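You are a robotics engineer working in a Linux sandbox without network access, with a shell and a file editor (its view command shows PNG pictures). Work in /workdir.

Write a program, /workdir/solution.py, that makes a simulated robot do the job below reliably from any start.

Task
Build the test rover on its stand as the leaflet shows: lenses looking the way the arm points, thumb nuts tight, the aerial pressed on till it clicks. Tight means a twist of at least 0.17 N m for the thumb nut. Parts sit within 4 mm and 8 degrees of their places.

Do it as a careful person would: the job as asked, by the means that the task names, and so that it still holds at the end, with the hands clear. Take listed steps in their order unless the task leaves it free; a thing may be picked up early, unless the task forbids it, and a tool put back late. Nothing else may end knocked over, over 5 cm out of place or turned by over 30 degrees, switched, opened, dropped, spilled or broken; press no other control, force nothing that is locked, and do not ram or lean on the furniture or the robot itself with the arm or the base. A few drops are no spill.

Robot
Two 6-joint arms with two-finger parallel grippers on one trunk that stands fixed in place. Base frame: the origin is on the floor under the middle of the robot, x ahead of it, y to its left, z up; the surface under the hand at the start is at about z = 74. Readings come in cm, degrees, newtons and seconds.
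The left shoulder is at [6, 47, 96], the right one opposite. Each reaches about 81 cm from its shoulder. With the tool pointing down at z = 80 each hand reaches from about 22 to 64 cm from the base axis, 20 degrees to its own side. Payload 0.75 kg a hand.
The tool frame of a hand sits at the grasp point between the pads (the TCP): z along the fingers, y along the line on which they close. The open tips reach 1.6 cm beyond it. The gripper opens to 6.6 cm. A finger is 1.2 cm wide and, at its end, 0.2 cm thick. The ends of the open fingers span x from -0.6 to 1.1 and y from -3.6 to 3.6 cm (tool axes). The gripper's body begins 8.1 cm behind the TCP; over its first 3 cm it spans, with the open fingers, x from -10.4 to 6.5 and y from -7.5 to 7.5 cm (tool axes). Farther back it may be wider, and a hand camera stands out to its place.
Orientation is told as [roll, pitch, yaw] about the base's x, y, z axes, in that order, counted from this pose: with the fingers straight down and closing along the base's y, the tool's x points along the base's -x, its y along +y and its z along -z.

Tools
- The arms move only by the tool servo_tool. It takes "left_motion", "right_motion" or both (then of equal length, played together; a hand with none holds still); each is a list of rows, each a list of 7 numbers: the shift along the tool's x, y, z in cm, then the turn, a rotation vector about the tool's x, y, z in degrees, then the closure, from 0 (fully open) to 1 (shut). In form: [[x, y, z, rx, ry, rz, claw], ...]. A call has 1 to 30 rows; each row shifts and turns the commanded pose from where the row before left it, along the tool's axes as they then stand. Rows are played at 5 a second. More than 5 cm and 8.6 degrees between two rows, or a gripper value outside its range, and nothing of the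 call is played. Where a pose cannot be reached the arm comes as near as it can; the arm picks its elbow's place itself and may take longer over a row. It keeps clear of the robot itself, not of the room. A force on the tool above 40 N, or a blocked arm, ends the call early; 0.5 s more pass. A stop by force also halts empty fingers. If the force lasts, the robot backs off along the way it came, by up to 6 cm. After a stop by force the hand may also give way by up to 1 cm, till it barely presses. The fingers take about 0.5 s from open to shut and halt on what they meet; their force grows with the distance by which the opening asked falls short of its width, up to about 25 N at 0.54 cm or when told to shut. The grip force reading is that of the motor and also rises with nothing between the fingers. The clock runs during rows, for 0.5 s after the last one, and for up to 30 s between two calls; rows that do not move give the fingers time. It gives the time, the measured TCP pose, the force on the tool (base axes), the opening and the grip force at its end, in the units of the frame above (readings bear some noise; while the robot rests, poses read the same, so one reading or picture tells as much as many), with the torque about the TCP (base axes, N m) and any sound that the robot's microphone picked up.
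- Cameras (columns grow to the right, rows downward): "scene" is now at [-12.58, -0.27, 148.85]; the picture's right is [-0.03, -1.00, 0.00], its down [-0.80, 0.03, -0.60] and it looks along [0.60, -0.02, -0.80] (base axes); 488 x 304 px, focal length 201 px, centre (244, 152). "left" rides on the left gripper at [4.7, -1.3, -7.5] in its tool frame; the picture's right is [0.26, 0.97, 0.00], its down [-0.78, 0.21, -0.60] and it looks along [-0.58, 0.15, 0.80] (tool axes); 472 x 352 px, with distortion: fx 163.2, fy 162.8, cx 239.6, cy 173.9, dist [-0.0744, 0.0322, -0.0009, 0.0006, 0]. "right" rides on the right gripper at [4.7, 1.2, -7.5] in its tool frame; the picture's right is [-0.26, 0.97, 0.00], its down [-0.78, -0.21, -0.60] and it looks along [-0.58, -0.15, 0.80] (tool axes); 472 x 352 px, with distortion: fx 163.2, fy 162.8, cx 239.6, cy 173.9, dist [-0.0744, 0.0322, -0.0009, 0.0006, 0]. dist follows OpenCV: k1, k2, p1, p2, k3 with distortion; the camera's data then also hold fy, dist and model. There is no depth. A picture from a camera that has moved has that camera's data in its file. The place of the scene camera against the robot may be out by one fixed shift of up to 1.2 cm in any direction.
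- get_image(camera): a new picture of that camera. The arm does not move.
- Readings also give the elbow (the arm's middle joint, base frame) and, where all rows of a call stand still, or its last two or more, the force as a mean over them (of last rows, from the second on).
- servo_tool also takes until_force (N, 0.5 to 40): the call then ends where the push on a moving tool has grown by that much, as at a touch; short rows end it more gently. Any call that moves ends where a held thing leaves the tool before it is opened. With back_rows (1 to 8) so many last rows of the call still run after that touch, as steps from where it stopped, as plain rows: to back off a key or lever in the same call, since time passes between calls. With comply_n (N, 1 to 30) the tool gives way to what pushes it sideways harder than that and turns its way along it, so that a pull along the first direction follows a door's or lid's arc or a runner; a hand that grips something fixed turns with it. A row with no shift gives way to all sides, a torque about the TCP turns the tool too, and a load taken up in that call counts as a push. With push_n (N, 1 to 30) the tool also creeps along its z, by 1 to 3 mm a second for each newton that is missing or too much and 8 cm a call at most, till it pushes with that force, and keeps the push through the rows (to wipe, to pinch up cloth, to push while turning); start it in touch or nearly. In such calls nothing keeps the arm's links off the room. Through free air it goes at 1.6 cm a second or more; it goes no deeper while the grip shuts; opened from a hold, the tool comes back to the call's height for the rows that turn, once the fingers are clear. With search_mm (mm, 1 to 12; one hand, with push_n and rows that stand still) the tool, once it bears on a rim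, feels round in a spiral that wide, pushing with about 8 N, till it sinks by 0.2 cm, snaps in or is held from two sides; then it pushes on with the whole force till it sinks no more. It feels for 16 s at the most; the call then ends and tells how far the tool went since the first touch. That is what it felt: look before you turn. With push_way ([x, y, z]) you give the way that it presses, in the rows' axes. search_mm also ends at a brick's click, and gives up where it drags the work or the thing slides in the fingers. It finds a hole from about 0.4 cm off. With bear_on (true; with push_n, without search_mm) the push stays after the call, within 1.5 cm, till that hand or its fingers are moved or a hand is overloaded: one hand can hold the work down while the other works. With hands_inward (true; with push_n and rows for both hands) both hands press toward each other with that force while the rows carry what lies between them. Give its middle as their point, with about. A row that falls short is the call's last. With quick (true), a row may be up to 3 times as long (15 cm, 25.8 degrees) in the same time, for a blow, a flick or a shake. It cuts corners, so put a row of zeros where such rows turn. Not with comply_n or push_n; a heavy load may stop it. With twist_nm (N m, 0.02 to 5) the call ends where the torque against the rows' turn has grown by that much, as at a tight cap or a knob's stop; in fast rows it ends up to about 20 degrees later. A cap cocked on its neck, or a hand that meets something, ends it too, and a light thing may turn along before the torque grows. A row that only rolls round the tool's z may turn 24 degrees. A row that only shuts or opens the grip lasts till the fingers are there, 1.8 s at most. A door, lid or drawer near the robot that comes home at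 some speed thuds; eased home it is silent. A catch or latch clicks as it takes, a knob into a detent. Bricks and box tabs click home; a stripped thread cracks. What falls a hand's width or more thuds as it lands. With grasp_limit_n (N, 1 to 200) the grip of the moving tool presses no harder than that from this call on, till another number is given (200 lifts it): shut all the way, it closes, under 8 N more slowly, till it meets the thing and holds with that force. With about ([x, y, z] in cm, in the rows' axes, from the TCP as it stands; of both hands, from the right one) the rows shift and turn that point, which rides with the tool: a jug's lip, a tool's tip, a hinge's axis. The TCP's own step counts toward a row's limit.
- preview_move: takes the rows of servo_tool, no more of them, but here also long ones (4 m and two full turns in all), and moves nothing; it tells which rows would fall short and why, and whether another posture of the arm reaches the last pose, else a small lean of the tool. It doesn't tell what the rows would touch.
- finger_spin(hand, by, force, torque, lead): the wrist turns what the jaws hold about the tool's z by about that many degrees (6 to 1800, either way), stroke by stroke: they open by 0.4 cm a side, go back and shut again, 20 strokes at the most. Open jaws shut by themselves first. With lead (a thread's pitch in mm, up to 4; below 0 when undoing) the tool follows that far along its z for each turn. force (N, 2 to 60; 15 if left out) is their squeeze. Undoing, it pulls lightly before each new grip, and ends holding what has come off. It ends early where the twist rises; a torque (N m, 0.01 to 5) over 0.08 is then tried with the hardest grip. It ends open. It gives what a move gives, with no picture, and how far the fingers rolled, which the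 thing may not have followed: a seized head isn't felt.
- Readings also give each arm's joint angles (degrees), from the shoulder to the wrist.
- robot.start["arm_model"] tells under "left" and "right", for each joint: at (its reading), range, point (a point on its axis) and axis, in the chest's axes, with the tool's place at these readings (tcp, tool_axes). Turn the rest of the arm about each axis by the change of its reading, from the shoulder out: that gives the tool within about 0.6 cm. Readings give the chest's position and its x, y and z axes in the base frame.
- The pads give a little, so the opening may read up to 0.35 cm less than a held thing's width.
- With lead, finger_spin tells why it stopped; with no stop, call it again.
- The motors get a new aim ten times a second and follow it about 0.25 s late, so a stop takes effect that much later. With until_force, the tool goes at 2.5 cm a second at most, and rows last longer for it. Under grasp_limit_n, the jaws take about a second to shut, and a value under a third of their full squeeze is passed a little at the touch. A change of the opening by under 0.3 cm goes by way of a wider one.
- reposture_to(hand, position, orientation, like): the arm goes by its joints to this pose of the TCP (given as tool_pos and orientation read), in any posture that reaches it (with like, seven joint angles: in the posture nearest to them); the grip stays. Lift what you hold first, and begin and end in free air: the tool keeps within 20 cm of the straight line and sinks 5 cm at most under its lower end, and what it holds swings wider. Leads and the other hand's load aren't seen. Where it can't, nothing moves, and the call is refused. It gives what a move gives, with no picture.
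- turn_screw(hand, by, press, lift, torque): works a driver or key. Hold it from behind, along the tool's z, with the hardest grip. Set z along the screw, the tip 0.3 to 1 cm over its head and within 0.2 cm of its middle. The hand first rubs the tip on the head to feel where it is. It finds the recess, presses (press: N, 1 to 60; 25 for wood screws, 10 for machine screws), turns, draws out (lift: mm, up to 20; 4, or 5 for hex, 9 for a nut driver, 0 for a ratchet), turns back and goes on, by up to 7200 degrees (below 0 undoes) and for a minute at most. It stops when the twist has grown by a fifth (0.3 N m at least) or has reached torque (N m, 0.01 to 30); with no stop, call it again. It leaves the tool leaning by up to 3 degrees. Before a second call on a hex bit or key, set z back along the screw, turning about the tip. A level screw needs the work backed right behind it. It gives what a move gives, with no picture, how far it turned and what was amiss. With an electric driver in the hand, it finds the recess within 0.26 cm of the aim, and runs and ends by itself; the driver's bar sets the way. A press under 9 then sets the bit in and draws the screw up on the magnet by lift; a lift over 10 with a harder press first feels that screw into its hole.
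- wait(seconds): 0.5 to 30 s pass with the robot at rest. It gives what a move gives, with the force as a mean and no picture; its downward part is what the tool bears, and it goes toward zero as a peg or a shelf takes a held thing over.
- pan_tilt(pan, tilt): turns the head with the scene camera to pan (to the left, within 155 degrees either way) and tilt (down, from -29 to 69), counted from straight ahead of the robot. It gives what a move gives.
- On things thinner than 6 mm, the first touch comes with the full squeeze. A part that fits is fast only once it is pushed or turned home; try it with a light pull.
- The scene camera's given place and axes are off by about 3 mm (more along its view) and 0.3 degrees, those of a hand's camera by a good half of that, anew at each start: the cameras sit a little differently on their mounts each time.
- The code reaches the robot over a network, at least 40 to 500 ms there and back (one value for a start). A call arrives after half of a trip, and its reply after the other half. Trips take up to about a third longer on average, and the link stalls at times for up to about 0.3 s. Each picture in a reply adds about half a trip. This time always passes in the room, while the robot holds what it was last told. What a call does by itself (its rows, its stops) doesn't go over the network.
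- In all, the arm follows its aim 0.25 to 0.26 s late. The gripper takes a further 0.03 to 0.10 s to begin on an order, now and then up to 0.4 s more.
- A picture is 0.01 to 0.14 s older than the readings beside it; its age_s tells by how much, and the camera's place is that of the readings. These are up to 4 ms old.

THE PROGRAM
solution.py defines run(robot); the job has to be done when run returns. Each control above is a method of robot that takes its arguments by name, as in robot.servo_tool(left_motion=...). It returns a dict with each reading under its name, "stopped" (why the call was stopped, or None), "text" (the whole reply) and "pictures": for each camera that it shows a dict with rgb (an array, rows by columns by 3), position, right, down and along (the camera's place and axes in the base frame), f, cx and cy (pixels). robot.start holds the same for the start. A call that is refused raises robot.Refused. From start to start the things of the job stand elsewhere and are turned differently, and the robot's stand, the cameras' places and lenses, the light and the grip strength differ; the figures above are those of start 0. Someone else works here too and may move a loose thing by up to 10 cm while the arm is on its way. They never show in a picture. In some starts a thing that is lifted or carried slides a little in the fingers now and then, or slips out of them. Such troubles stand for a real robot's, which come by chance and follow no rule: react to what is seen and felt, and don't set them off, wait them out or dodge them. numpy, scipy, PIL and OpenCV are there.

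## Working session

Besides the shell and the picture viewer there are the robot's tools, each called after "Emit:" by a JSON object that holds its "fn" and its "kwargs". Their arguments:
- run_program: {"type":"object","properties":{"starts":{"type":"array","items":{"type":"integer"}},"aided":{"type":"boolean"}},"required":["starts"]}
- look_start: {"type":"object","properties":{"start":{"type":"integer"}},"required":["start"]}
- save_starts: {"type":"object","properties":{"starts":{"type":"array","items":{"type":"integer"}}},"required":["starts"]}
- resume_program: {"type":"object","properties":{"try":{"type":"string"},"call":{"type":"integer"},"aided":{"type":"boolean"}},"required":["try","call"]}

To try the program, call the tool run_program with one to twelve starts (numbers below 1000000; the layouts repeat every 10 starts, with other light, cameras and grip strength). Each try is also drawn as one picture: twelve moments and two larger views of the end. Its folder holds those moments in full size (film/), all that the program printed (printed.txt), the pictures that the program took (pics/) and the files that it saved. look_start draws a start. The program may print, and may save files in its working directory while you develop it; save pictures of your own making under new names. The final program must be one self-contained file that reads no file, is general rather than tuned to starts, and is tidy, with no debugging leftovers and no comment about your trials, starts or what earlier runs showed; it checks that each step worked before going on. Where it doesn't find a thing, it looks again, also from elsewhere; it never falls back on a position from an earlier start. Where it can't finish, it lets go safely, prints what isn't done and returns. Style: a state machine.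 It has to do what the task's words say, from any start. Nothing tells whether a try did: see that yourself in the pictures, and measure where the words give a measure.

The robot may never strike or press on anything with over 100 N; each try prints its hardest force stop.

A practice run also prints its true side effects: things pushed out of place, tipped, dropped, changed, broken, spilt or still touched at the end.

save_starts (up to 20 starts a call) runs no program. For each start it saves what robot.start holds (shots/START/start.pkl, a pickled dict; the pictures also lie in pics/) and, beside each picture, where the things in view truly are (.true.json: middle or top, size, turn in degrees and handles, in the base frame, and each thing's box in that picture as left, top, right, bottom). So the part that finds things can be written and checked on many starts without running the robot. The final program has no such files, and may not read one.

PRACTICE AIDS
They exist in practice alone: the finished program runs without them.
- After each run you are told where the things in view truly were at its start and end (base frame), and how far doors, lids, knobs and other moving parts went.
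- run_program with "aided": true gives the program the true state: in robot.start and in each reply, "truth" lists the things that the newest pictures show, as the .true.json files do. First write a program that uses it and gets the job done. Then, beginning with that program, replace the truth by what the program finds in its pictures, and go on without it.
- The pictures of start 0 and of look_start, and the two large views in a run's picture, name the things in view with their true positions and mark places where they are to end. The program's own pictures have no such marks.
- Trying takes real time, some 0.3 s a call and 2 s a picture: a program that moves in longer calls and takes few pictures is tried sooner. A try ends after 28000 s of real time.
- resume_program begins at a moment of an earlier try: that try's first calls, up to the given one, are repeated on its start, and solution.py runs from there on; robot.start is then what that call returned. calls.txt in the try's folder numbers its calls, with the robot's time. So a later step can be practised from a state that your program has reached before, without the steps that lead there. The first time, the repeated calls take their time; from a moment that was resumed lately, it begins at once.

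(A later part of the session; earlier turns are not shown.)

Emit:
{"fn": "run_program", "kwargs": {"starts": [160,201,202,203,204,205,206,207]}}

```text
start 160: the program ran to its end; ended at 4153 s after 2830 calls; force stops 0; side effects: none; picture: runs/047_start160/film.png
truly, at the start (base frame, cm): rover chassis middle [41.9, 15.0, 78.1], turned -90.0 degrees; wheel leg middle [66.8, 22.6, 79.9], turned -7.0 degrees; wheel leg middle [56.8, 15.7, 80.4], turned -90.0 degrees; wheel leg middle [50.5, 5.3, 78.9], turned -174.0 degrees; wheel leg middle [53.5, 33.0, 78.8], turned -22.0 degrees; wheel leg middle [63.2, 15.7, 80.4], turned 90.0 degrees; wheel leg middle [63.2, 7.7, 80.4], turned 90.0 degrees; rover battery middle [44.5, -26.9, 76.5], turned -56.0 degrees; rover computer middle [38.3, -52.0, 76.5], turned 82.0 degrees; rover deck middle [60.5, -50.3, 76.3], turned -90.0 degrees; solar wing middle [47.3, -40.8, 76.7], turned -90.0 degrees; solar wing middle [47.3, -55.3, 76.7], turned -90.0 degrees; camera mast middle [39.0, -0.3, 80.8], turned -90.0 degrees; camera head middle [34.1, -10.0, 76.7], turned 167.0 degrees; dish aerial middle [32.3, -20.4, 76.3], turned -112.0 degrees; coring arm middle [35.8, -32.2, 75.9], turned 116.0 degrees
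truly, at the end (base frame, cm): rover chassis middle [55.8, -17.3, 82.6], turned -90.0 degrees; wheel leg middle [63.6, -16.7, 80.5], turned 90.0 degrees; wheel leg middle [48.0, -8.8, 80.5], turned -90.0 degrees; wheel leg middle [63.6, -24.4, 80.5], turned 90.0 degrees; wheel leg middle [47.9, -16.6, 80.5], turned -90.0 degrees; wheel leg middle [47.9, -24.3, 80.5], turned -90.0 degrees; wheel leg middle [63.7, -8.9, 80.5], turned 90.0 degrees; rover deck middle [55.8, -16.7, 85.3], turned -90.0 degrees; solar wing middle [47.3, -16.6, 85.8], turned -90.0 degrees; solar wing middle [64.2, -16.7, 85.8], turned 90.0 degrees; camera mast middle [52.7, -21.4, 90.2], turned 90.0 degrees; camera head middle [52.8, -21.8, 96.5], turned -91.0 degrees; dish aerial middle [58.8, -12.2, 86.7], turned 17.0 degrees; coring arm middle [55.7, -30.4, 83.2], turned 0.0 degrees; thumb nut middle [55.8, -8.0, 85.3], turned 11.0 degrees; thumb nut middle [55.7, -25.2, 85.3], turned -128.0 degrees

start 201: the program ran to its end; ended at 2704 s after 1816 calls; force stops 0; side effects: none; picture: runs/047_start201/film.png
truly, at the start (base frame, cm): rover chassis middle [42.0, 35.0, 78.1], turned -90.0 degrees; wheel leg middle [56.8, 43.7, 80.4], turned -90.0 degrees; wheel leg middle [56.8, 35.7, 80.4], turned -90.0 degrees; wheel leg middle [58.4, 19.6, 79.8], turned -154.0 degrees; wheel leg middle [63.2, 43.7, 80.4], turned 90.0 degrees; wheel leg middle [63.2, 35.7, 80.4], turned 90.0 degrees; wheel leg middle [63.2, 27.7, 80.4], turned 90.0 degrees; rover battery middle [34.1, -34.8, 76.5], turned 20.0 degrees; rover computer middle [38.5, -25.3, 76.5], turned -90.0 degrees; rover deck middle [60.5, -30.3, 76.3], turned -90.0 degrees; solar wing middle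 [47.3, -20.8, 76.7], turned -90.0 degrees; solar wing middle [47.3, -35.3, 76.7], turned -90.0 degrees; camera mast middle [39.0, 19.7, 80.8], turned -90.0 degrees; camera head middle [45.6, 17.0, 76.7], turned -89.0 degrees; dish aerial middle [43.7, -1.5, 77.3], turned -88.0 degrees; coring arm middle [32.4, 15.9, 75.0], turned 61.0 degrees
truly, at the end (base frame, cm): rover chassis middle [55.5, 2.5, 82.6], turned -91.0 degrees; wheel leg middle [47.6, 3.3, 80.5], turned -91.0 degrees; wheel leg middle [47.7, 11.1, 80.5], turned -91.0 degrees; wheel leg middle [47.5, -4.5, 80.5], turned -91.0 degrees; wheel leg middle [63.3, -4.7, 80.5], turned 89.0 degrees; wheel leg middle [63.5, 10.9, 80.5], turned 89.0 degrees; rover deck middle [55.4, 3.2, 85.3], turned -91.0 degrees; solar wing middle [47.0, 3.2, 85.8], turned -91.0 degrees; solar wing middle [63.9, 3.1, 85.8], turned 89.0 degrees; camera mast middle [52.4, -1.5, 90.2], turned -1.0 degrees; camera head middle [52.3, -1.9, 96.5], turned -91.0 degrees; dish aerial middle [58.5, 7.6, 86.7], turned -23.0 degrees; coring arm middle [55.4, -10.6, 83.2], turned -1.0 degrees; thumb nut middle [55.6, 11.8, 85.3], turned 142.0 degrees; thumb nut middle [55.4, -5.4, 85.3], turned 176.0 degrees; whip aerial middle [52.1, 7.7, 88.4], turned 30.0 degrees

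start 202: the program ran to its end; ended at 3132 s after 1836 calls; force stops 0; side effects: none; picture: runs/047_start202/film.png
truly, at the start (base frame, cm): rover chassis middle [40.4, 28.7, 78.1], turned -132.0 degrees; wheel leg middle [57.8, 41.3, 78.8], turned -177.0 degrees; wheel leg middle [47.7, 11.2, 79.8], turned 93.0 degrees; wheel leg middle [63.0, 9.2, 79.8], turned 167.0 degrees; wheel leg middle [63.2, 33.7, 80.4], turned 90.0 degrees; wheel leg middle [63.2, 25.7, 80.4], turned 90.0 degrees; wheel leg middle [63.2, 17.7, 80.4], turned 90.0 degrees; rover battery middle [36.6, -49.5, 76.5], turned -150.0 degrees; rover computer middle [44.0, -20.1, 76.5], turned -179.0 degrees; rover deck middle [60.5, -40.3, 76.3], turned -90.0 degrees; solar wing middle [47.3, -30.8, 76.7], turned -90.0 degrees; solar wing middle [47.3, -45.3, 76.7], turned -90.0 degrees; camera mast middle [39.0, 9.7, 80.8], turned -90.0 degrees; camera head middle [45.1, -7.4, 76.7], turned 87.0 degrees; dish aerial middle [34.8, -7.0, 77.3], turned 42.0 degrees; coring arm middle [35.7, -26.6, 75.9], turned -31.0 degrees
truly, at the end (base frame, cm): rover chassis middle [55.4, -7.4, 82.6], turned -90.0 degrees; wheel leg middle [47.6, -6.7, 80.5], turned -90.0 degrees; wheel leg middle [63.3, -14.5, 80.5], turned 90.0 degrees; wheel leg middle [47.6, 1.1, 80.5], turned -90.0 degrees; wheel leg middle [63.3, 1.1, 80.5], turned 90.0 degrees; wheel leg middle [63.3, -6.7, 80.5], turned 90.0 degrees; wheel leg middle [47.5, -14.5, 80.5], turned -90.0 degrees; rover deck middle [55.4, -6.6, 85.3], turned -90.0 degrees; solar wing middle [46.9, -6.6, 85.8], turned -90.0 degrees; solar wing middle [63.8, -6.6, 85.8], turned 90.0 degrees; camera mast middle [52.3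, -11.3, 90.2], turned -90.0 degrees; camera head middle [52.3, -11.7, 96.5], turned -90.0 degrees; dish aerial middle [58.4, -2.1, 86.7], turned 70.0 degrees; coring arm middle [55.4, -20.4, 83.2], turned 0.0 degrees; thumb nut middle [55.4, 1.9, 85.3], turned -140.0 degrees; thumb nut middle [55.4, -15.3, 85.3], turned 165.0 degrees

start 203: the program ran to its end; ended at 2556 s after 1440 calls; force stops 0; side effects: none; picture: runs/047_start203/film.png
truly, at the start (base frame, cm): rover chassis middle [37.0, 30.0, 78.1], turned -90.0 degrees; wheel leg middle [49.7, 41.4, 79.8], turned 169.0 degrees; wheel leg middle [51.8, 30.7, 80.4], turned -90.0 degrees; wheel leg middle [48.0, 14.5, 77.4], turned -100.0 degrees; wheel leg middle [58.2, 38.7, 80.4], turned 90.0 degrees; wheel leg middle [58.2, 30.7, 80.4], turned 90.0 degrees; wheel leg middle [58.2, 22.7, 80.4], turned 90.0 degrees; rover battery middle [31.3, -43.4, 76.5], turned 147.0 degrees; rover computer middle [39.8, -12.0, 76.5], turned -129.0 degrees; rover deck middle [55.5, -35.3, 76.3], turned -90.0 degrees; solar wing middle [42.3, -25.8, 76.7], turned -90.0 degrees; solar wing middle [42.3, -40.3, 76.7], turned -90.0 degrees; camera mast middle [34.0, 14.7, 80.8], turned -90.0 degrees; camera head middle [38.5, 1.8, 76.7], turned 54.0 degrees; dish aerial middle [39.3, 14.6, 77.3], turned -13.0 degrees; coring arm middle [30.1, -13.3, 75.9], turned -46.0 degrees
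truly, at the end (base frame, cm): rover chassis middle [50.5, -2.4, 82.6], turned -91.0 degrees; wheel leg middle [42.6, -1.7, 80.5], turned -91.0 degrees; wheel leg middle [42.6, -9.5, 80.5], turned -91.0 degrees; wheel leg middle [58.3, -9.6, 80.5], turned 89.0 degrees; wheel leg middle [58.4, -1.8, 80.5], turned 89.0 degrees; wheel leg middle [42.7, 6.1, 80.5], turned -91.0 degrees; rover deck middle [50.4, -1.8, 85.3], turned -91.0 degrees; solar wing middle [42.0, -1.7, 85.8], turned -91.0 degrees; solar wing middle [58.8, -1.8, 85.8], turned 89.0 degrees; camera mast middle [47.4, -6.4, 90.2], turned -1.0 degrees; camera head middle [47.4, -6.8, 96.5], turned -91.0 degrees; dish aerial middle [53.5, 2.7, 86.7], turned 60.0 degrees; coring arm middle [50.4, -15.5, 83.2], turned -1.0 degrees; thumb nut middle [50.4, -10.4, 85.3], turned 123.0 degrees; thumb nut middle [50.6, 6.8, 85.3], turned -99.0 degrees; whip aerial middle [47.1, 2.8, 88.4], turned 116.0 degrees

start 204: the program ran to its end; ended at 2079 s after 1472 calls; force stops 0; side effects: none; picture: runs/047_start204/film.png
truly, at the start (base frame, cm): rover chassis middle [44.9, 9.4, 78.1], turned -85.0 degrees; wheel leg middle [56.8, 13.7, 80.4], turned -90.0 degrees; wheel leg middle [56.8, 5.7, 80.4], turned -90.0 degrees; wheel leg middle [56.8, -2.3, 80.4], turned -90.0 degrees; wheel leg middle [57.2, 22.0, 78.8], turned -93.0 degrees; wheel leg middle [63.2, 5.7, 80.4], turned 90.0 degrees; wheel leg middle [63.2, -2.3, 80.4], turned 90.0 degrees; rover battery middle [36.0, -62.0, 76.5], turned 19.0 degrees; rover computer middle [44.8, -25.7, 76.5], turned 4.0 degrees; rover deck middle [60.5, -60.3, 76.3], turned -90.0 degrees; solar wing middle [46.9, -56.7,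 76.4], turned -112.0 degrees; solar wing middle [38.1, -74.3, 75.2], turned -88.0 degrees; camera mast middle [39.0, -10.3, 80.8], turned -90.0 degrees; camera head middle [45.6, -18.5, 76.7], turned 145.0 degrees; dish aerial middle [33.0, -39.2, 76.3], turned -4.0 degrees; coring arm middle [47.2, -38.9, 75.9], turned 153.0 degrees
truly, at the end (base frame, cm): rover chassis middle [55.6, -27.4, 82.6], turned -90.0 degrees; wheel leg middle [63.6, -19.0, 80.5], turned 90.0 degrees; wheel leg middle [47.8, -26.6, 80.5], turned -90.0 degrees; wheel leg middle [47.8, -18.8, 80.5], turned -90.0 degrees; wheel leg middle [47.7, -34.4, 80.5], turned -90.0 degrees; wheel leg middle [63.5, -34.5, 80.5], turned 90.0 degrees; rover deck middle [55.6, -26.6, 85.3], turned -91.0 degrees; solar wing middle [47.2, -26.5, 85.8], turned -91.0 degrees; solar wing middle [64.0, -26.7, 85.8], turned 89.0 degrees; camera mast middle [52.5, -31.2, 90.2], turned -2.0 degrees; camera head middle [52.6, -31.6, 96.5], turned -92.0 degrees; dish aerial middle [58.7, -22.1, 86.7], turned -95.0 degrees; coring arm middle [55.5, -40.4, 83.2], turned 0.0 degrees; thumb nut middle [55.6, -35.3, 85.3], turned 125.0 degrees; thumb nut middle [55.7, -18.1, 85.3], turned 137.0 degrees; whip aerial middle [52.3, -22.0, 88.4], turned -28.0 degrees

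start 205: the program ran to its end; ended at 2227 s after 1547 calls; force stops 0; side effects: none; picture: runs/047_start205/film.png
truly, at the start (base frame, cm): rover chassis middle [42.0, 15.0, 78.1], turned -90.0 degrees; wheel leg middle [56.8, 23.7, 80.4], turned -90.0 degrees; wheel leg middle [53.8, 12.6, 80.4], turned 133.0 degrees; wheel leg middle [45.2, -7.2, 79.8], turned -92.0 degrees; wheel leg middle [49.4, 31.5, 78.8], turned 97.0 degrees; wheel leg middle [65.0, 24.2, 80.4], turned -5.0 degrees; wheel leg middle [63.2, 7.7, 80.4], turned 90.0 degrees; rover battery middle [34.8, -60.1, 76.5], turned -112.0 degrees; rover computer middle [56.4, -33.4, 76.5], turned 115.0 degrees; rover deck middle [60.5, -50.3, 76.3], turned -90.0 degrees; solar wing middle [47.3, -40.8, 76.7], turned -90.0 degrees; solar wing middle [46.9, -56.0, 76.7], turned 84.0 degrees; camera mast middle [39.0, -0.3, 80.8], turned -90.0 degrees; camera head middle [36.4, -10.5, 76.7], turned -143.0 degrees; dish aerial middle [44.7, -23.2, 77.3], turned 87.0 degrees; coring arm middle [38.7, -35.0, 75.9], turned -107.0 degrees
truly, at the end (base frame, cm): rover chassis middle [55.4, -17.5, 82.6], turned -90.0 degrees; wheel leg middle [47.5, -16.8, 80.5], turned -90.0 degrees; wheel leg middle [63.2, -24.6, 80.5], turned 90.0 degrees; wheel leg middle [47.5, -24.6, 80.5], turned -90.0 degrees; wheel leg middle [47.5, -9.0, 80.5], turned -90.0 degrees; wheel leg middle [63.2, -16.8, 80.5], turned 90.0 degrees; wheel leg middle [63.2, -9.0, 80.5], turned 90.0 degrees; rover deck middle [55.3, -16.9, 85.3], turned -90.0 degrees; solar wing middle [46.9, -16.8, 85.8], turned -90.0 degrees; solar wing middle [63.7, -16.9, 85.8], turned 90.0 degrees; camera mast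 middle [52.3, -21.5, 90.2], turned 0.0 degrees; camera head middle [52.3, -21.9, 96.5], turned -89.0 degrees; dish aerial middle [58.3, -12.4, 86.7], turned -78.0 degrees; coring arm middle [55.4, -30.6, 83.2], turned 0.0 degrees; thumb nut middle [55.4, -8.2, 85.3], turned -153.0 degrees; thumb nut middle [55.4, -25.4, 85.3], turned -85.0 degrees

start 206: the program ran to its end; ended at 2874 s after 1728 calls; force stops 0; side effects: none; picture: runs/047_start206/film.png
truly, at the start (base frame, cm): rover chassis middle [34.5, 33.9, 78.1], turned 73.0 degrees; wheel leg middle [52.1, 47.6, 78.8], turned 10.0 degrees; wheel leg middle [49.1, 37.5, 80.4], turned 109.0 degrees; wheel leg middle [47.5, 13.0, 77.8], turned -99.0 degrees; wheel leg middle [58.2, 38.7, 80.4], turned 90.0 degrees; wheel leg middle [58.2, 30.7, 80.4], turned 90.0 degrees; wheel leg middle [58.2, 22.7, 80.4], turned 90.0 degrees; rover battery middle [51.4, -20.2, 76.5], turned -16.0 degrees; rover computer middle [30.9, -49.4, 76.1], turned -83.0 degrees; rover deck middle [55.5, -35.3, 76.3], turned -90.0 degrees; solar wing middle [42.3, -25.8, 76.7], turned -90.0 degrees; solar wing middle [42.3, -40.3, 76.7], turned -90.0 degrees; camera mast middle [34.0, 14.7, 80.8], turned -90.0 degrees; camera head middle [36.8, 9.2, 76.7], turned 119.0 degrees; dish aerial middle [39.7, -15.9, 77.3], turned 177.0 degrees; coring arm middle [29.5, -32.7, 75.9], turned 23.0 degrees
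truly, at the end (base frame, cm): rover chassis middle [50.5, -2.5, 82.6], turned -90.0 degrees; wheel leg middle [42.6, -9.6, 80.5], turned -90.0 degrees; wheel leg middle [42.7, -1.8, 80.5], turned -90.0 degrees; wheel leg middle [58.4, -9.7, 80.5], turned 90.0 degrees; wheel leg middle [42.8, 6.0, 80.5], turned -90.0 degrees; wheel leg middle [58.5, 5.9, 80.5], turned 90.0 degrees; rover deck middle [50.5, -1.7, 85.3], turned -90.0 degrees; solar wing middle [42.0, -1.7, 85.8], turned -90.0 degrees; solar wing middle [58.9, -1.8, 85.8], turned 90.0 degrees; camera mast middle [47.4, -6.4, 90.2], turned 90.0 degrees; camera head middle [47.4, -6.8, 96.5], turned -90.0 degrees; dish aerial middle [53.5, 2.7, 86.7], turned 145.0 degrees; coring arm middle [50.5, -15.6, 83.2], turned 0.0 degrees; thumb nut middle [50.5, -10.4, 85.3], turned 105.0 degrees; thumb nut middle [50.6, 6.8, 85.3], turned -150.0 degrees; whip aerial middle [47.1, 2.8, 88.4], turned 92.0 degrees

start 207: the program ran to its end; ended at 2507 s after 1678 calls; force stops 0; side effects: none; picture: runs/047_start207/film.png
truly, at the start (base frame, cm): rover chassis middle [39.5, 19.6, 78.1], turned -129.0 degrees; wheel leg middle [56.8, 23.7, 80.4], turned -90.0 degrees; wheel leg middle [56.8, 15.7, 80.4], turned -90.0 degrees; wheel leg middle [47.6, -0.3, 79.8], turned 13.0 degrees; wheel leg middle [63.2, 23.7, 80.4], turned 90.0 degrees; wheel leg middle [63.2, 15.7, 80.4], turned 90.0 degrees; wheel leg middle [63.2, 7.7, 80.4], turned 90.0 degrees; rover battery middle [34.0, -64.1, 76.2], turned 79.0 degrees; rover computer middle [37.4, -41.1, 76.5], turned -13.0 degrees; rover deck middle [60.5, -50.3, 76.3], turned -90.0 degrees; solar wing middle [47.3, -40.8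, 76.7], turned -90.0 degrees; solar wing middle [45.3, -59.5, 76.1], turned 68.0 degrees; camera mast middle [39.0, -0.3, 80.8], turned -90.0 degrees; camera head middle [35.8, -7.6, 76.7], turned 64.0 degrees; dish aerial middle [33.3, -17.3, 76.3], turned 40.0 degrees; coring arm middle [42.6, -20.7, 75.9], turned 95.0 degrees
truly, at the end (base frame, cm): rover chassis middle [55.6, -17.4, 82.6], turned -91.0 degrees; wheel leg middle [47.8, -16.6, 80.5], turned -91.0 degrees; wheel leg middle [47.9, -8.8, 80.5], turned -91.0 degrees; wheel leg middle [47.7, -24.5, 80.5], turned -91.0 degrees; wheel leg middle [63.4, -24.6, 80.5], turned 89.0 degrees; wheel leg middle [63.5, -16.8, 80.5], turned 89.0 degrees; wheel leg middle [63.6, -9.0, 80.5], turned 89.0 degrees; rover deck middle [55.7, -16.7, 85.3], turned -91.0 degrees; solar wing middle [47.2, -16.6, 85.8], turned -91.0 degrees; solar wing middle [64.1, -16.7, 85.8], turned 89.0 degrees; camera mast middle [52.6, -21.3, 90.2], turned 0.0 degrees; camera head middle [52.6, -21.7, 96.5], turned -90.0 degrees; dish aerial middle [58.7, -12.2, 86.7], turned 136.0 degrees; coring arm middle [55.5, -30.5, 83.2], turned -1.0 degrees; thumb nut middle [55.5, -25.4, 85.3], turned -110.0 degrees; thumb nut middle [55.7, -8.2, 85.3], turned 63.0 degrees
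```

```bash
cd /workdir/dev; for s in 160 201 202 203 204 205 206 207; do echo "== $s"; ./sm 047s$s | grep -v "STOPPED\|^[0-9]* SEATED" | cut -c1-170; grep -c SEATED ../runs/047_start$s/printed.txt; grep "Not done\|NUT at" ../runs/047_start$s/printed.txt; done
```

```text
== 160
360 in_hand True [.3 7.3 1.8 -.03 -.02 -.07] [.68 .64 .59 .81 .59]
578 TROUBLE it does not sit in ['check', 'verify']
610 TROUBLE something is in the way in ['hand_over', 'take', 'approach']
619 TROUBLE the part is not where it was in ['hand_over', 'take']
626 TROUBLE the part is not where it was in ['hand_over', 'take']
628 in_hand True [-3. -7.4 -4.2 -.05 .14 .13] [.58 .61 .41 .68 .52]
638 TROUBLE the part is not where it was in ['hand_over', 'take']
914 TROUBLE it does not go in in ['fit', 'lower']
1223 TROUBLE it does not go in in ['fit', 'lower']
1233 TROUBLE the part is not where it was in ['hand_over', 'take']
1420 TROUBLE the part is not where it was in ['pick', 'take']
2032 TROUBLE the nut does not get tight in ['tighten']
2144 TROUBLE the nut does not get tight in ['tighten']
2377 TEXT ['left hand out of reach, approached as far as the arm can: row 4 (row 4: the arm would meet the other arm; short by .4 cm and .0 degrees)']
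2377 TROUBLE the arm fell short in ['check', 'release', 'park', 'travel', 'trace', 'send', 'call']
2541 in_hand True [1.8 13.2 .3 -.14 -.02 .14] [.43 .42 .85 .34 .27]
2543 TROUBLE it has turned in the fingers in ['fit', 'lower', 'push_home', 'watch']
2565 in_hand True [4. 5.5 -4. -.15 .08 -.03] [.57 .45 .49 .87 .78]
2584 TEXT ['heard: snap']
2830 END cpu 407
18
[1750 2680s 4933s]   NUT at [-0.01  0.01 -0.04] 2760 [0, 0, 0, 0.17] True
[2032 3122s 5760s]   NUT at [ 0.04 -0.01 -0.01] 2388 [0, 0, 0, 0] False
[2144 3284s 6004s]   NUT at [ 0.03 -0.01  0.01] 432 [0, 0, 0, 0] False
[2214 3388s 6166s]   NUT at [ 0.03 -0.01 -0.  ] 318 [0, 0.17, 0, 0] True
== 201
601 in_hand True [1.4 -11.6 3.7 .37 -.01 -.22] [.56 .75 .54 .63 .4]
603 TROUBLE it has turned in the fingers in ['fit', 'lower', 'watch']
929 TROUBLE no free path in ['hand_over', 'travel', 'free_path']
930 TROUBLE no free path in ['hand_over', 'travel', 'free_path']
1646 TEXT ['heard: snap']
1814 END cpu 279
19
[1260 1855s 3680s]   NUT at [ 0.02 -0.03 -0.01] 2298 [0.20087999999999998, 0.20274, 0.2077] True
[1442 2189s 4208s]   NUT at [ 0.04 -0.07 -0.05] 2346 [0.20584000000000002, 0.20274, 0.20212] True
== 202
476 in_hand True [-.2 -7.6 2. -.09 -.13 .14] [.68 .81 .71 .41 .51]
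1680 TEXT ['heard: snap']
1836 END cpu 295
19
[1317 2235s 3894s]   NUT at [-0.01 -0.01  0.03] 2196 [0.19902, 0.19902, 0.19592] True
[1489 2570s 4433s]   NUT at [-0.04 -0.05  0.04] 2250 [0.19902, 0.19654, 0.19902] True
== 203
442 in_hand True [-.9 13.1 -3.2 .04 -.02 -.3] [.56 .51 .78 .8 .69]
444 TROUBLE it has turned in the fingers in ['fit', 'lower', 'watch']
805 TROUBLE the part is not where it was in ['pick', 'take']
1334 TEXT ['heard: snap']
1440 END cpu 310
19
[1022 1789s 3514s]   NUT at [ 0.02 -0.01 -0.01] 2232 [0.20274, 0.20584000000000002, 0.20398] True
[1150 2084s 3951s]   NUT at [-0.02 -0.02 -0.02] 2238 [0.20149999999999998, 0.20522, 0.20708] True
== 204
448 in_hand True [.9 5.6 1.4 .11 .07 -.15] [.62 .59 .89 .54 .64]
730 TROUBLE the part is not where it was in ['pick', 'take']
1259 TEXT ['heard: snap']
1472 END cpu 265
19
[965 1383s 2898s]   NUT at [ 0.03 -0.04 -0.04] 2226 [0.2046, 0.20274, 0.20522] True
[1093 1620s 3335s]   NUT at [-0.01  0.02  0.06] 2196 [0.20335999999999999, 0.2046, 0.20832] True
== 205
515 TROUBLE the grip missed in ['pick', 'take']
1379 TEXT ['heard: snap']
1547 END cpu 309
19
[1119 1581s 3146s]   NUT at [ 0.03 -0.03 -0.03] 2316 [0.20335999999999999, 0.20584000000000002, 0.2046] True
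[1243 1814s 3510s]   NUT at [ 0.04 -0.07 -0.13] 2430 [0.20584000000000002, 0.20708, 0.20645999999999998] True
== 206
79 TROUBLE stopped in row 8 (left hand): the held thing left the tool; the commanded pose is now the measured one in ['pick', 'slide', 'trace', 'send'
103 TROUBLE stopped in row 5 (left hand): the held thing left the tool; the commanded pose is now the measured one in ['set_down', 'lower', 'travel', 
482 in_hand True [1.6 10. -2.6 -.47 .08 .02] [.75 .45 .23 .33 .27]
483 TROUBLE it has turned in the fingers in ['pick', 'watch']
723 TROUBLE stopped in row 10 (right hand): the held thing left the tool; the commanded pose is now the measured one in ['fit', 'lower', 'travel', 'tr
1591 TEXT ['heard: snap']
1728 END cpu 385
19
[1171 1973s 3637s]   NUT at [ 0.04  0.02 -0.1 ] 2394 [0, 0, 0, 0.17] True
[1374 2361s 4231s]   NUT at [ 0.01  0.05 -0.08] 2436 [0, 0.17, 0.17, 0.17] True
== 207
101 TROUBLE the part is not where it was in ['pick', 'take']
1542 TEXT ['heard: snap']
1678 END cpu 225
19
[1066 1553s 3102s]   NUT at [ 0.02 -0.02 -0.06] 2310 [0, 0.17, 0, 0] True
[1344 2047s 3820s]   NUT at [-0.01 -0.01 -0.05] 3078 [0, 0.17, 0, 0] True
```

```bash
cd /workdir/dev; for s in 160 206 207; do echo "== $s"; grep "stroke\|NUT at" ../runs/047_start$s/printed.txt | sed 's/^\[\([0-9]*\) [^]]*\] */\1 /; s/(right hand): //; s/(left hand): //; s/ by the amount.*//; s/\(0\.[0-9][0-9][0-9]\)[0-9]*/\1/' | awk '{a[NR]=$0} /NUT at/{for(i=(NR-11>l?NR-11:l+1);i<=NR;i++)print a[i]; l=NR}' | tr -s ' '; done
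```

```text
== 160
1684 stroke 0 270 46 0 [-0.05 0.14 -0.19] 2.4 [0.0, -0.17, 0.11] 
1691 stroke 0 270 46 0 [-0.13 -0.1 -0.33] 2.4 [-0.07, 0.19, 0.08] 
1698 stroke 0 270 46 0 [-0.07 0.04 -0.13] 2.35 [0.0, -0.1, 0.27] 
1705 stroke 0 270 46 0 [-0.09 -0.22 -0.1 ] 2.35 [-0.11, 0.18, 0.26] 
1711 stroke 0 30 46 0.136 [-0.04 -0.04 0.03] 2.35 [0.04, -0.05, -0.1] row 7 the torque grew
1717 stroke 15 0 46 0.133 [-0.07 -0.04 -0.11] 2.35 [0.0, 0.09, -0.09] row 3 the torque grew
1723 stroke 30 30 46 0.133 [ 0.01 -0.11 -0.26] 2.35 [0.07, 0.04, -0.12] row 6 the torque grew
1729 stroke 15 54 46 0 [-0.09 -0.02 0.01] 2.38 [-0.05, 0.02, 0.12] 
1735 stroke 15 54 46 0 [-0.01 -0.02 0.04] 2.38 [-0.07, 0.04, 0.1] 
1741 stroke 15 54 46 0 [-0.1 -0.06 0.01] 2.38 [0.03, -0.07, 0.11] 
1747 stroke 15 6 46 0.17 [-0.11 0.15 -0.01] 2.4 [-0.05, 0.01, -0.05] row 3 the torque grew
1750 NUT at [-0.01 0.01 -0.04] 2760 [0, 0, 0, 0.17] True
1969 stroke 0 102 18 0 [ 0.05 -0.11 -0.14] 2.38 [0.12, -0.04, 0.11] 
1975 stroke 0 90 18 0.135 [-0.04 -0.1 -0.22] 2.35 [-0.01, -0.01, -0.21] row 13 the torque grew
1981 stroke 6 54 18 0.137 [ 0.03 -0.08 -0.01] 2.35 [0.01, 0.02, -0.25] row 8 the torque grew
1987 stroke 12 30 18 0 [-0.17 -0.02 -0.23] 2.4 [0.03, 0.0, 0.2] 
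1993 stroke 0 0 18 0.134 [-0.21 0.06 -0.03] 2.38 [-0.08, -0.07, -0.12] row 2 the torque grew
1999 stroke 6 54 18 0.137 [-0.16 -0.06 -0.04] 2.35 [-0.02, 0.14, -0.02] row 8 the torque grew
2005 stroke 12 18 18 0.137 [-0.13 -0.07 -0.15] 2.35 [-0.05, 0.06, -0.28] row 4 the torque grew
2011 stroke 6 54 18 0 [-0.13 -0.06 -0.13] 2.35 [-0.02, 0.04, 0.29] 
2017 stroke 6 54 18 0 [-0.03 -0.07 -0.11] 2.35 [0.07, -0.07, 0.26] 
2023 stroke 6 54 18 0 [ 0. -0.12 0.02] 2.35 [0.09, 0.05, 0.31] 
2029 stroke 6 54 18 0 [-0.02 -0.09 0.06] 2.35 [-0.02, 0.01, 0.27] 
2032 NUT at [ 0.04 -0.01 -0.01] 2388 [0, 0, 0, 0] False
2081 stroke 6 54 18 0 [-0.11 0.06 0.04] 2.35 [0.04, 0.03, 0.21] 
2087 stroke 0 102 18 0 [-0.19 0.15 -0.12] 2.4 [0.04, 0.01, 0.26] 
2093 stroke 0 36 18 0.135 [-0.08 0.03 -0.2 ] 2.35 [0.04, -0.06, -0.13] row 6 the torque grew
2099 stroke 6 54 18 0 [-0.3 0.07 -0.25] 2.35 [0.03, 0.07, 0.18] 
2105 stroke 0 0 18 0.136 [-0.12 -0.02 -0.48] 2.35 [-0.05, -0.13, -0.17] row 3 the torque grew
2111 stroke 6 0 18 0.135 [-0.18 -0.01 -0.19] 2.38 [0.05, -0.04, -0.03] row 3 the torque grew
2117 stroke 12 24 18 0.138 [-0.21 0.07 -0.2 ] 2.38 [-0.02, 0.0, -0.26] row 5 the torque grew
2123 stroke 6 54 18 0 [-0.34 0.07 -0.2 ] 2.35 [0.09, 0.02, 0.16] 
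2129 stroke 6 54 18 0 [-0.24 0.06 -0.16] 2.35 [0.1, 0.07, 0.17] 
2135 stroke 6 54 18 0 [-0.3 0.06 -0.16] 2.38 [0.12, 0.03, 0.18] 
2141 stroke 6 54 18 0 [-0.11 0.07 0.02] 2.35 [0.09, 0.08, 0.18] 
2144 NUT at [ 0.03 -0.01 0.01] 432 [0, 0, 0, 0] False
2151 stroke 0 102 18 0 [-0.1 0.16 0.06] 2.4 [0.04, 0.01, 0.3] 
2157 stroke 0 102 18 0 [-0.33 0.23 -0.31] 2.38 [0.06, -0.01, 0.26] 
2163 stroke 0 36 18 0.132 [-0.12 0.03 -0.32] 2.35 [0.03, -0.02, -0.2] row 6 the torque grew
2169 stroke 6 54 18 0 [-0.36 0.13 -0.2 ] 2.38 [0.02, 0.07, 0.15] 
2175 stroke 0 0 18 0.133 [-0.05 0.07 -0.11] 2.38 [-0.09, -0.03, -0.19] row 3 the torque grew
2181 stroke 6 0 18 0.135 [-0.18 -0.07 -0.18] 2.38 [0.01, -0.07, -0.09] row 3 the torque grew
2187 stroke 12 24 18 0.137 [-0.32 0.25 -0.18] 2.38 [0.02, 0.04, -0.18] row 5 the torque grew
2193 stroke 6 54 18 0 [-0.32 0.11 -0.02] 2.38 [0.07, 0.05, 0.08] 
2199 stroke 6 0 18 0.17 [-0.15 -0.11 -0.12] 2.38 [0.01, -0.07, -0.06] row 3 the torque grew
2205 stroke 6 54 18 0 [-0.27 0.1 -0.02] 2.38 [0.06, 0.03, 0.0] 
2211 stroke 6 54 18 0 [-0.27 0.12 -0.07] 2.38 [0.08, 0.1, 0.05] 
2214 NUT at [ 0.03 -0.01 -0. ] 318 [0, 0.17, 0, 0] True
== 206
1108 stroke 0 144 25 0 [-0.08 0.1 -0.17] 2.37 [0.03, -0.28, 0.07] 
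1114 stroke 0 144 25 0 [ 0.08 0.21 -0.02] 2.41 [-0.11, -0.05, 0.28] 
1120 stroke 0 12 25 0.166 [ 0.01 0.15 -0.21] 2.37 [-0.09, -0.03, -0.28] row 3 the torque grew
1126 stroke 8 54 25 0 [-0.01 0.17 -0.15] 2.37 [0.05, -0.08, 0.27] 
1132 stroke 0 18 25 0.157 [ 0.12 0.15 -0.06] 2.37 [-0.06, -0.04, -0.18] row 4 the torque grew
1138 stroke 8 0 25 0.161 [-0.04 0.13 -0.27] 2.37 [-0.06, 0.02, -0.1] row 3 the torque grew
1144 stroke 16 6 25 0.163 [-0. 0.08 -0.27] 2.37 [0.06, 0.08, -0.28] row 3 the torque grew
1150 stroke 8 54 25 0 [-0.05 0.14 -0.13] 2.37 [0.11, -0.15, 0.3] 
1156 stroke 8 54 25 0 [-0.04 0.08 -0.13] 2.37 [0.1, -0.18, 0.29] 
1162 stroke 8 54 25 0 [ 0.01 0.15 -0.07] 2.37 [0.11, -0.15, 0.19] 
1168 stroke 8 0 25 0.17 [-0.21 0.19 -0.03] 2.37 [0.02, 0.03, -0.08] row 2 the torque grew
1171 NUT at [ 0.04 0.02 -0.1 ] 2394 [0, 0, 0, 0.17] True
1309 stroke 0 168 29 0 [-0.04 -0.08 -0.11] 2.37 [0.2, -0.16, 0.27] 
1315 stroke 0 18 29 0.159 [-0.06 -0.06 -0.18] 2.33 [0.03, 0.06, -0.27] row 4 the torque grew
1322 stroke 9 54 29 0 [-0.12 -0.07 -0.19] 2.37 [0.01, -0.07, 0.21] 
1328 stroke 0 168 29 0 [-0.2 0.11 -0.05] 2.41 [0.1, -0.05, 0.18] 
1334 stroke 0 0 29 0.160 [-0.07 -0.02 -0.13] 2.37 [0.03, -0.1, -0.23] row 3 the torque grew
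1341 stroke 9 6 29 0.161 [-0.09 -0.09 -0.26] 2.37 [0.03, -0.03, -0.21] row 3 the torque grew
1347 stroke 19 6 29 0.161 [-0.11 -0.02 -0.02] 2.37 [-0.15, 0.09, -0.27] row 3 the torque grew
1353 stroke 9 54 29 0 [-0.23 -0.02 -0.18] 2.41 [0.05, 0.0, 0.21] 
1359 stroke 9 6 29 0.17 [-0.07 -0.01 -0.05] 2.37 [0.0, -0.08, -0.29] row 3 the torque grew
1365 stroke 9 6 29 0.17 [-0.11 -0.12 -0.01] 2.37 [0.01, -0.08, -0.19] row 3 the torque grew
1371 stroke 9 12 29 0.17 [-0.1 -0.19 -0.19] 2.37 [0.0, -0.1, -0.1] row 3 the torque grew
1374 NUT at [ 0.01 0.05 -0.08] 2436 [0, 0.17, 0.17, 0.17] True
== 207
1002 stroke 0 114 20 0 [-0.17 -0.1 -0.34] 2.38 [-0.12, 0.08, 0.08] 
1009 stroke 0 114 20 0 [ 0.03 -0.17 0.16] 2.39 [0.12, 0.06, 0.13] 
1015 stroke 0 114 20 0 [ 0.08 -0.18 0.07] 2.34 [-0.04, 0.02, 0.22] 
1021 stroke 0 114 20 0 [-0.04 -0.14 -0.28] 2.38 [0.04, 0.01, 0.3] 
1027 stroke 0 18 20 0.150 [-0.16 0.03 -0.3 ] 2.36 [0.05, -0.1, -0.17] row 5 the torque grew
1033 stroke 6 12 20 0.146 [ 0.01 0.15 -0.26] 2.34 [0.09, -0.06, -0.09] row 3 the torque grew
1039 stroke 13 0 20 0.150 [-0.04 -0.04 -0.18] 2.36 [-0.11, 0.12, -0.22] row 3 the torque grew
1045 stroke 6 54 20 0 [-0.02 -0.11 -0.1 ] 2.39 [0.04, 0.02, 0.26] 
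1051 stroke 6 42 20 0.17 [ 0.01 -0.04 -0.17] 2.36 [-0.1, 0.04, -0.21] row 4 the torque grew
1057 stroke 6 54 20 0 [ 0.67 -0.01 0.32] 2.07 [0.2, -0.11, 0.16] 
1063 stroke 6 54 20 0 [ 0.6 -0.02 0.27] 2.09 [0.21, -0.17, 0.24] 
1066 NUT at [ 0.02 -0.02 -0.06] 2310 [0, 0.17, 0, 0] True
1281 stroke 0 18 46 0.147 [ 0.11 -0.04 -0.16] 2.36 [-0.03, -0.04, -0.17] row 5 the torque grew
1287 stroke 15 54 46 0 [-0.15 0.07 -0.05] 2.38 [0.07, -0.09, 0.28] 
1293 stroke 0 54 46 0.149 [-0.13 -0.06 -0.07] 2.38 [0.04, -0.02, -0.15] row 9 the torque grew
1299 stroke 15 54 46 0 [-0.04 0.11 0.07] 2.38 [-0.02, 0.08, 0.28] 
1305 stroke 0 24 46 0.149 [-0.09 -0.01 -0.18] 2.38 [0.06, -0.05, -0.16] row 5 the torque grew
1311 stroke 15 48 46 0.146 [-0.08 0.07 0.05] 2.36 [0.0, -0.03, -0.2] row 8 the torque grew
1317 stroke 30 48 46 0.150 [-0.06 -0.03 -0.12] 2.36 [0.03, 0.02, -0.16] row 8 the torque grew
1323 stroke 15 54 46 0 [-0.11 0.05 0.01] 2.38 [0.0, 0.05, 0.33] 
1329 stroke 15 48 46 0.17 [-0.05 0.06 0.08] 2.36 [0.03, -0.05, -0.21] row 4 the torque grew
1335 stroke 15 54 46 0 [-0.01 0.09 0.05] 2.38 [0.05, -0.03, 0.31] 
1341 stroke 15 54 46 0 [-0.09 0.05 0. ] 2.38 [-0.07, 0.13, 0.3] 
1344 NUT at [-0.01 -0.01 -0.05] 3078 [0, 0.17, 0, 0] True
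```

View /workdir/runs/047_start206/film.png

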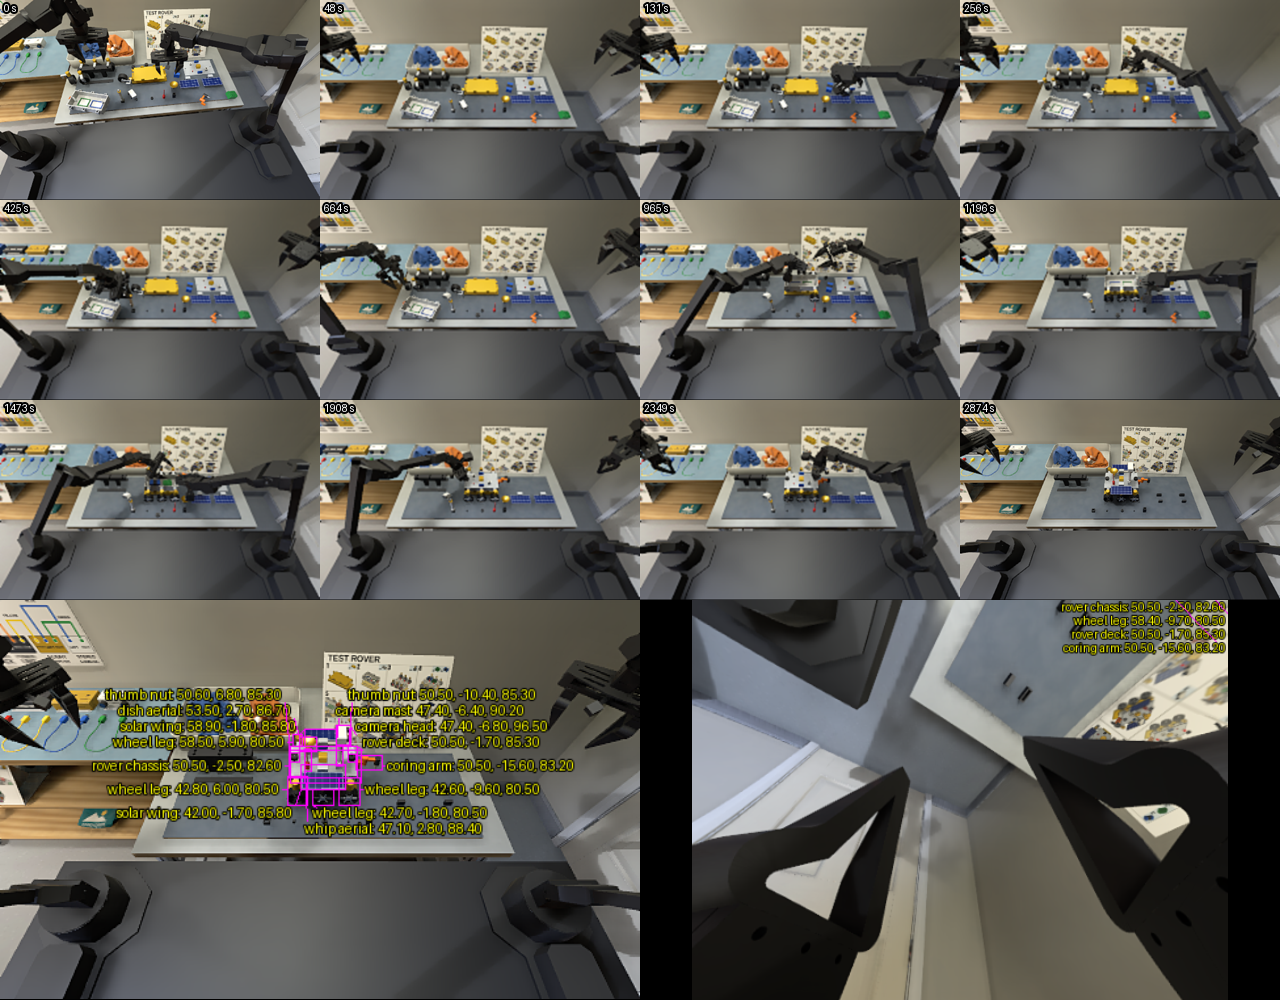

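```bash
cd /workdir/dev; ./l2 047s160 555 665 'sink|approach' | cut -c1-170
```

```text
555 look 161 left .82 c.0 .05 .00/0 m[-.1 -.1 -0. -.01 .05 .02] 
561 look 162 right .81 c.1 .05 .80/48 m[1.4 1.3 -1.5 0. .07 .08] 
562 look 163 left .82 c.1 .03 .00/0 m[-0. -0. -0. 0. .02 0.] 
562 CHECK wheel leg (0, 5.53)
564 travel left [0 -25 100 0 100 145] dq [.12 -.26 .1 -.09 .22 .16]
567 look 164 right .87 c.1 .02 .60/115 m[-3. 1. .4 -.04 -.18 -.13] 
568 travel right [34 29 87 -24 30 -117] dq [-.01 .22 -.26 .29 -.07 -.45]
570 look 165 right .85 c.1 .09 .40/86 m[-.5 -0. -1.9 -.06 -.13 -.15] 
571 travel right [24 46 44 3 74 -142] dq [.04 -.85 1.34 -.04 -.84 -.14]
572 look 166 right .83 c.1 .06 .30/97 m[-.2 .4 .3 .05 .01 -.07] 
573 travel right [26 42 50 -2 70 -140] dq [.02 .14 .09 .07 -.42 -.22]
574 look 167 right .88 c.0 .05
575 travel right [42 37 61 -34 63 -137] dq [.04 .1 .12 -.09 -.19 -.03]
576 look 168 right .86 c.2 .06
577 travel right [48 26 83 -50 53 -118] dq [.05 -.05 .13 -.02 -.24 .12]
578 look 169 right .89 c.1 .04
578 admit wheel leg [6.6 -.6 6.3] .94 up .89
578 TROUBLE it does not sit in ['check', 'verify']
578 RECOVER wheel leg (0, 5.53)
578 CHOOSE wheel leg (0, 5.53)
578 INSPECT wheel leg (7.8, -5.53)
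579 travel right [45 31 77 -45 53 -124] dq [.01 -.37 .49 -.43 .12 .24]
580 look 170 right .87 c.1 .04
581 travel right [20 45 42 11 80 -146] dq [.04 -.27 -.03 -.32 .34 .2]
582 look 171 right .86 c.1 .05
583 travel right [31 14 101 -16 25 -125] dq [.03 .13 -.27 -.13 .11 .23]
584 look 172 right .86 c.1 .05
584 admit wheel leg [6.6 -.6 6.2] .90 up .89
584 PLAN wheel leg (7.8, -5.53)
584 route 26.0 (0.9s) [('right', 2.15, 'AIR', 'tilt 82'), ('left', 2.7, 'AIR', 'tilt 90'), ('right', 2.15, 'SEAT', 'tilt 15')]
584 PICK wheel leg (7.8, -5.53)
586 travel right [38 44 64 -42 46 -126] dq [-.08 -.35 .16 .29 .08 -.19]
587 look 173 right .94 c.1 .09 .95/103 m[-0. -.5 -.2 .04 -.03 -.08] 
590 look 174 right .93 c.1 .05 .91/121 m[-.1 -.2 .1 -0. -.01 .03] 
596 look 175 right .92 c.2 .04 .87/43 m[1.8 -8.1 .5 .21 .07 -.61] 
596 PLAN wheel leg (7.8, -5.53)
596 route 24.4 (0.8s) [('right', 2.0, 'AIR', 'tilt 31'), ('left', 2.7, 'AIR', 'tilt 90'), ('right', 2.15, 'SEAT', 'tilt 15')]
596 HAND_OVER wheel leg (7.8, -5.53)
597 travel right [49 26 92 26 45 -65] dq [.04 .03 .18 -.3 .03 .25]
598 look 176 right .77 c.2 .03 .56/34 m[-.4 .4 -2. .11 .04 -.05] 
598 in_hand False [0. 0. 0. 0. 0. 0.] [.6 .3 .54 .61 .55]
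601 travel left [-25 45 103 -99 87 -124] dq [-.02 -0. .31 -.24 .08 .55]
602 look 177 left .89 c.5 .17 .95/5 m[.2 -.1 .2 -.03 .05 .03] 
605 look 178 left .86 c.1 .11 .38/5 m[-.1 .1 -.1 -.02 -.06 -.03] 
610 RECOVER wheel leg (7.8, -5.53)
612 look 179 right .85 c.1 .05 .59/16 m[.3 -0. 1.2 -.03 .01 .13] 
613 look 180 left .89 c.1 .03 .48/5 m[-.1 -0. -.2 .01 .01 -.02] 
613 in_hand False [0. 0. 0. 0. 0. 0.] [.54 .59 .24 .64 .51]
613 PLAN wheel leg (7.8, -5.53)
613 route 25.0 (1.7s) [('right', 1.97, 'AIR', 'tilt 80'), ('left', 2.7, 'AIR', 'tilt 90'), ('right', 2.15, 'SEAT', 'tilt 15')]
613 HAND_OVER wheel leg (7.8, -5.53)
614 travel left [0 -25 100 0 100 -123] dq [.07 -.31 -.07 -.32 .16 .04]
615 travel right [39 36 97 91 69 -26] dq [.04 .15 .11 -.13 .22 -.04]
616 look 181 right .75 c.1 .12 .57/63 m[1. .1 .8 -.09 .09 .09] 
616 in_hand False [0. 0. 0. 0. 0. 0.] [.57 .43 .54 .52 .58]
618 travel left [-26 57 43 -65 103 104] dq [.1 -.36 .12 -.15 .12 .19]
619 look 182 left .85 c.3 .08 .14/6 m[0. .1 0. -.06 -0. .01] 
619 TROUBLE the part is not where it was in ['hand_over', 'take']
619 RECOVER wheel leg (7.8, -5.53)
620 look 183 right .81 c.1 .04 .61/64 m[-1.5 2. .2 -.03 -.01 -.11] 
621 look 184 left .84 c.1 .02 .13/10 m[-0. -.1 -0. 0. -0. .01] 
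621 in_hand False [0. 0. 0. 0. 0. 0.] [.6 .46 .38 .42 .51]
621 PLAN wheel leg (7.8, -5.53)
621 route 25.2 (2.8s) [('right', 1.97, 'AIR', 'tilt 80'), ('left', 2.7, 'AIR', 'tilt 30'), ('right', 2.15, 'SEAT', 'tilt 22')]
621 HAND_OVER wheel leg (7.8, -5.53)
622 travel left [0 -25 100 0 100 105] dq [-.08 -.48 .19 -.1 -.17 .34]
623 travel right [39 36 98 92 68 -29] dq [-.16 .4 .21 .21 .16 -.01]
624 look 185 right .84 c.2 .02 .60/61 m[.3 .5 .7 -.02 -.11 .04] 
624 in_hand False [0. 0. 0. 0. 0. 0.] [.62 .63 .46 .63 .38]
625 travel left [-29 54 41 -53 100 -80] dq [.03 -.48 .27 -.12 .08 .57]
626 look 186 left .85 c.1 .06 .41/38 m[.1 -.4 .1 -.11 -.03 -0.] 
626 TROUBLE the part is not where it was in ['hand_over', 'take']
626 RECOVER wheel leg (7.8, -5.53)
627 look 187 right .85 c.0 .02 .64/61 m[.8 .9 1.4 0. .02 .02] 
628 look 188 left .88 c.0 .02 .49/42 m[-.1 -0. 0. -.05 .01 .04] 
628 in_hand True [-3. -7.4 -4.2 -.05 .14 .13] [.58 .61 .41 .68 .52]
629 look 189 right .86 c.0 .02 .59/42 m[3.1 -3.1 .5 .02 -.05 .4] 
630 look 190 left .89 c.0 .02 .62/38 m[-.6 .2 -.3 .02 0. -.06] 
630 PLAN wheel leg (7.8, -5.53)
630 route 25.1 (1.7s) [('right', 1.97, 'AIR', 'tilt 71'), ('left', 2.7, 'AIR', 'tilt 90'), ('right', 2.15, 'SEAT', 'tilt 15')]
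630 HAND_OVER wheel leg (7.8, -5.53)
631 travel left [0 -25 100 0 100 -79] dq [-.11 -.06 .02 -.01 -.35 .28]
632 travel right [39 31 84 70 77 -1] dq [-.02 .2 .37 .23 .05 -.1]
633 look 191 right .79 c.1 .04 .59/40 m[1.6 -.5 .9 -.05 .13 .12] 
633 in_hand False [0. 0. 0. 0. 0. 0.] [.54 .43 .58 .65 .58]
634 travel left [-25 49 93 -105 101 -41] dq [.12 -.26 .01 .19 .24 -.02]
635 look 192 left .95 c.3 .13 .25/3 m[-.2 .1 -0. .03 -.01 -.04] 
638 look 193 left .91 c.1 .05 .27/5 m[-.1 .1 -.1 .04 -.06 -.12] 
638 TROUBLE the part is not where it was in ['hand_over', 'take']
638 RECOVER wheel leg (7.8, -5.53)
640 look 194 right .80 c.1 .03 .59/25 m[-.6 1.3 -.8 -.1 .01 -.07] 
641 look 195 left .91 c.0 .04 .57/6 m[-.5 .2 0. -.02 -.02 -.04] 
641 in_hand False [0. 0. 0. 0. 0. 0.] [.45 .41 .34 .35 .4]
641 PLAN wheel leg (7.8, -5.53)
641 route 25.4 (2.0s) [('right', 1.97, 'AIR', 'tilt 43'), ('left', 2.7, 'AIR', 'tilt 45'), ('right', 2.15, 'SEAT', 'tilt 15')]
641 HAND_OVER wheel leg (7.8, -5.53)
642 travel left [0 -25 100 0 100 -40] dq [.07 -.23 .05 -.14 -.06 -.08]
643 travel right [46 27 98 49 41 -93] dq [-.09 .17 .34 -.3 -.16 .28]
644 look 196 right .87 c.2 .08 .56/21 m[-.5 -1.3 .6 -.12 .01 -.05] 
644 in_hand False [0. 0. 0. 0. 0. 0.] [.56 .3 .46 .45 .66]
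645 travel left [-26 65 56 -82 106 -148] dq [.01 -.39 .12 .16 .25 .22]
646 look 197 left .94 c.4 .24 .85/17 m[.5 -.5 -.6 .11 0. .01] 
649 look 198 left .86 c.3 .10 .65/15 m[.1 .5 -.6 .09 -0. .01] 
656 travel right [0 -25 100 0 100 -92] dq [-.06 -.4 -.01 -.05 .11 .08]
657 look 199 left .74 c.1 .05 .44/18 m[.6 .9 1.1 -.11 .14 -.09] 
657 in_hand False [0. 0. 0. 0. 0. 0.] [.77 .36 .76 .62 .82]
657 PLAN wheel leg (7.8, -5.53)
657 route 10.1 (0.9s) [('left', 2.78, 'AIR', 'tilt 44'), ('right', 2.15, 'SEAT', 'tilt 15')]
657 HAND_OVER wheel leg (7.8, -5.53)
658 travel left [-43 22 99 -55 39 -97] dq [.13 .18 .24 -.2 -.08 .36]
659 look 200 left .87 c.3 .17 .73/93 m[-1.5 -.9 .1 -.04 .17 -.15] 
660 travel right [28 42 101 91 84 -55] dq [-.11 .09 -.1 .23 .43 -.01]
661 look 201 right .86 c.1 .09 .87/30 m[-.3 -.5 .1 -.03 -.06 -.02] 
664 look 202 right .80 c.1 .03 .59/38 m[-.2 .9 .7 -.07 .02 -.05] 
```

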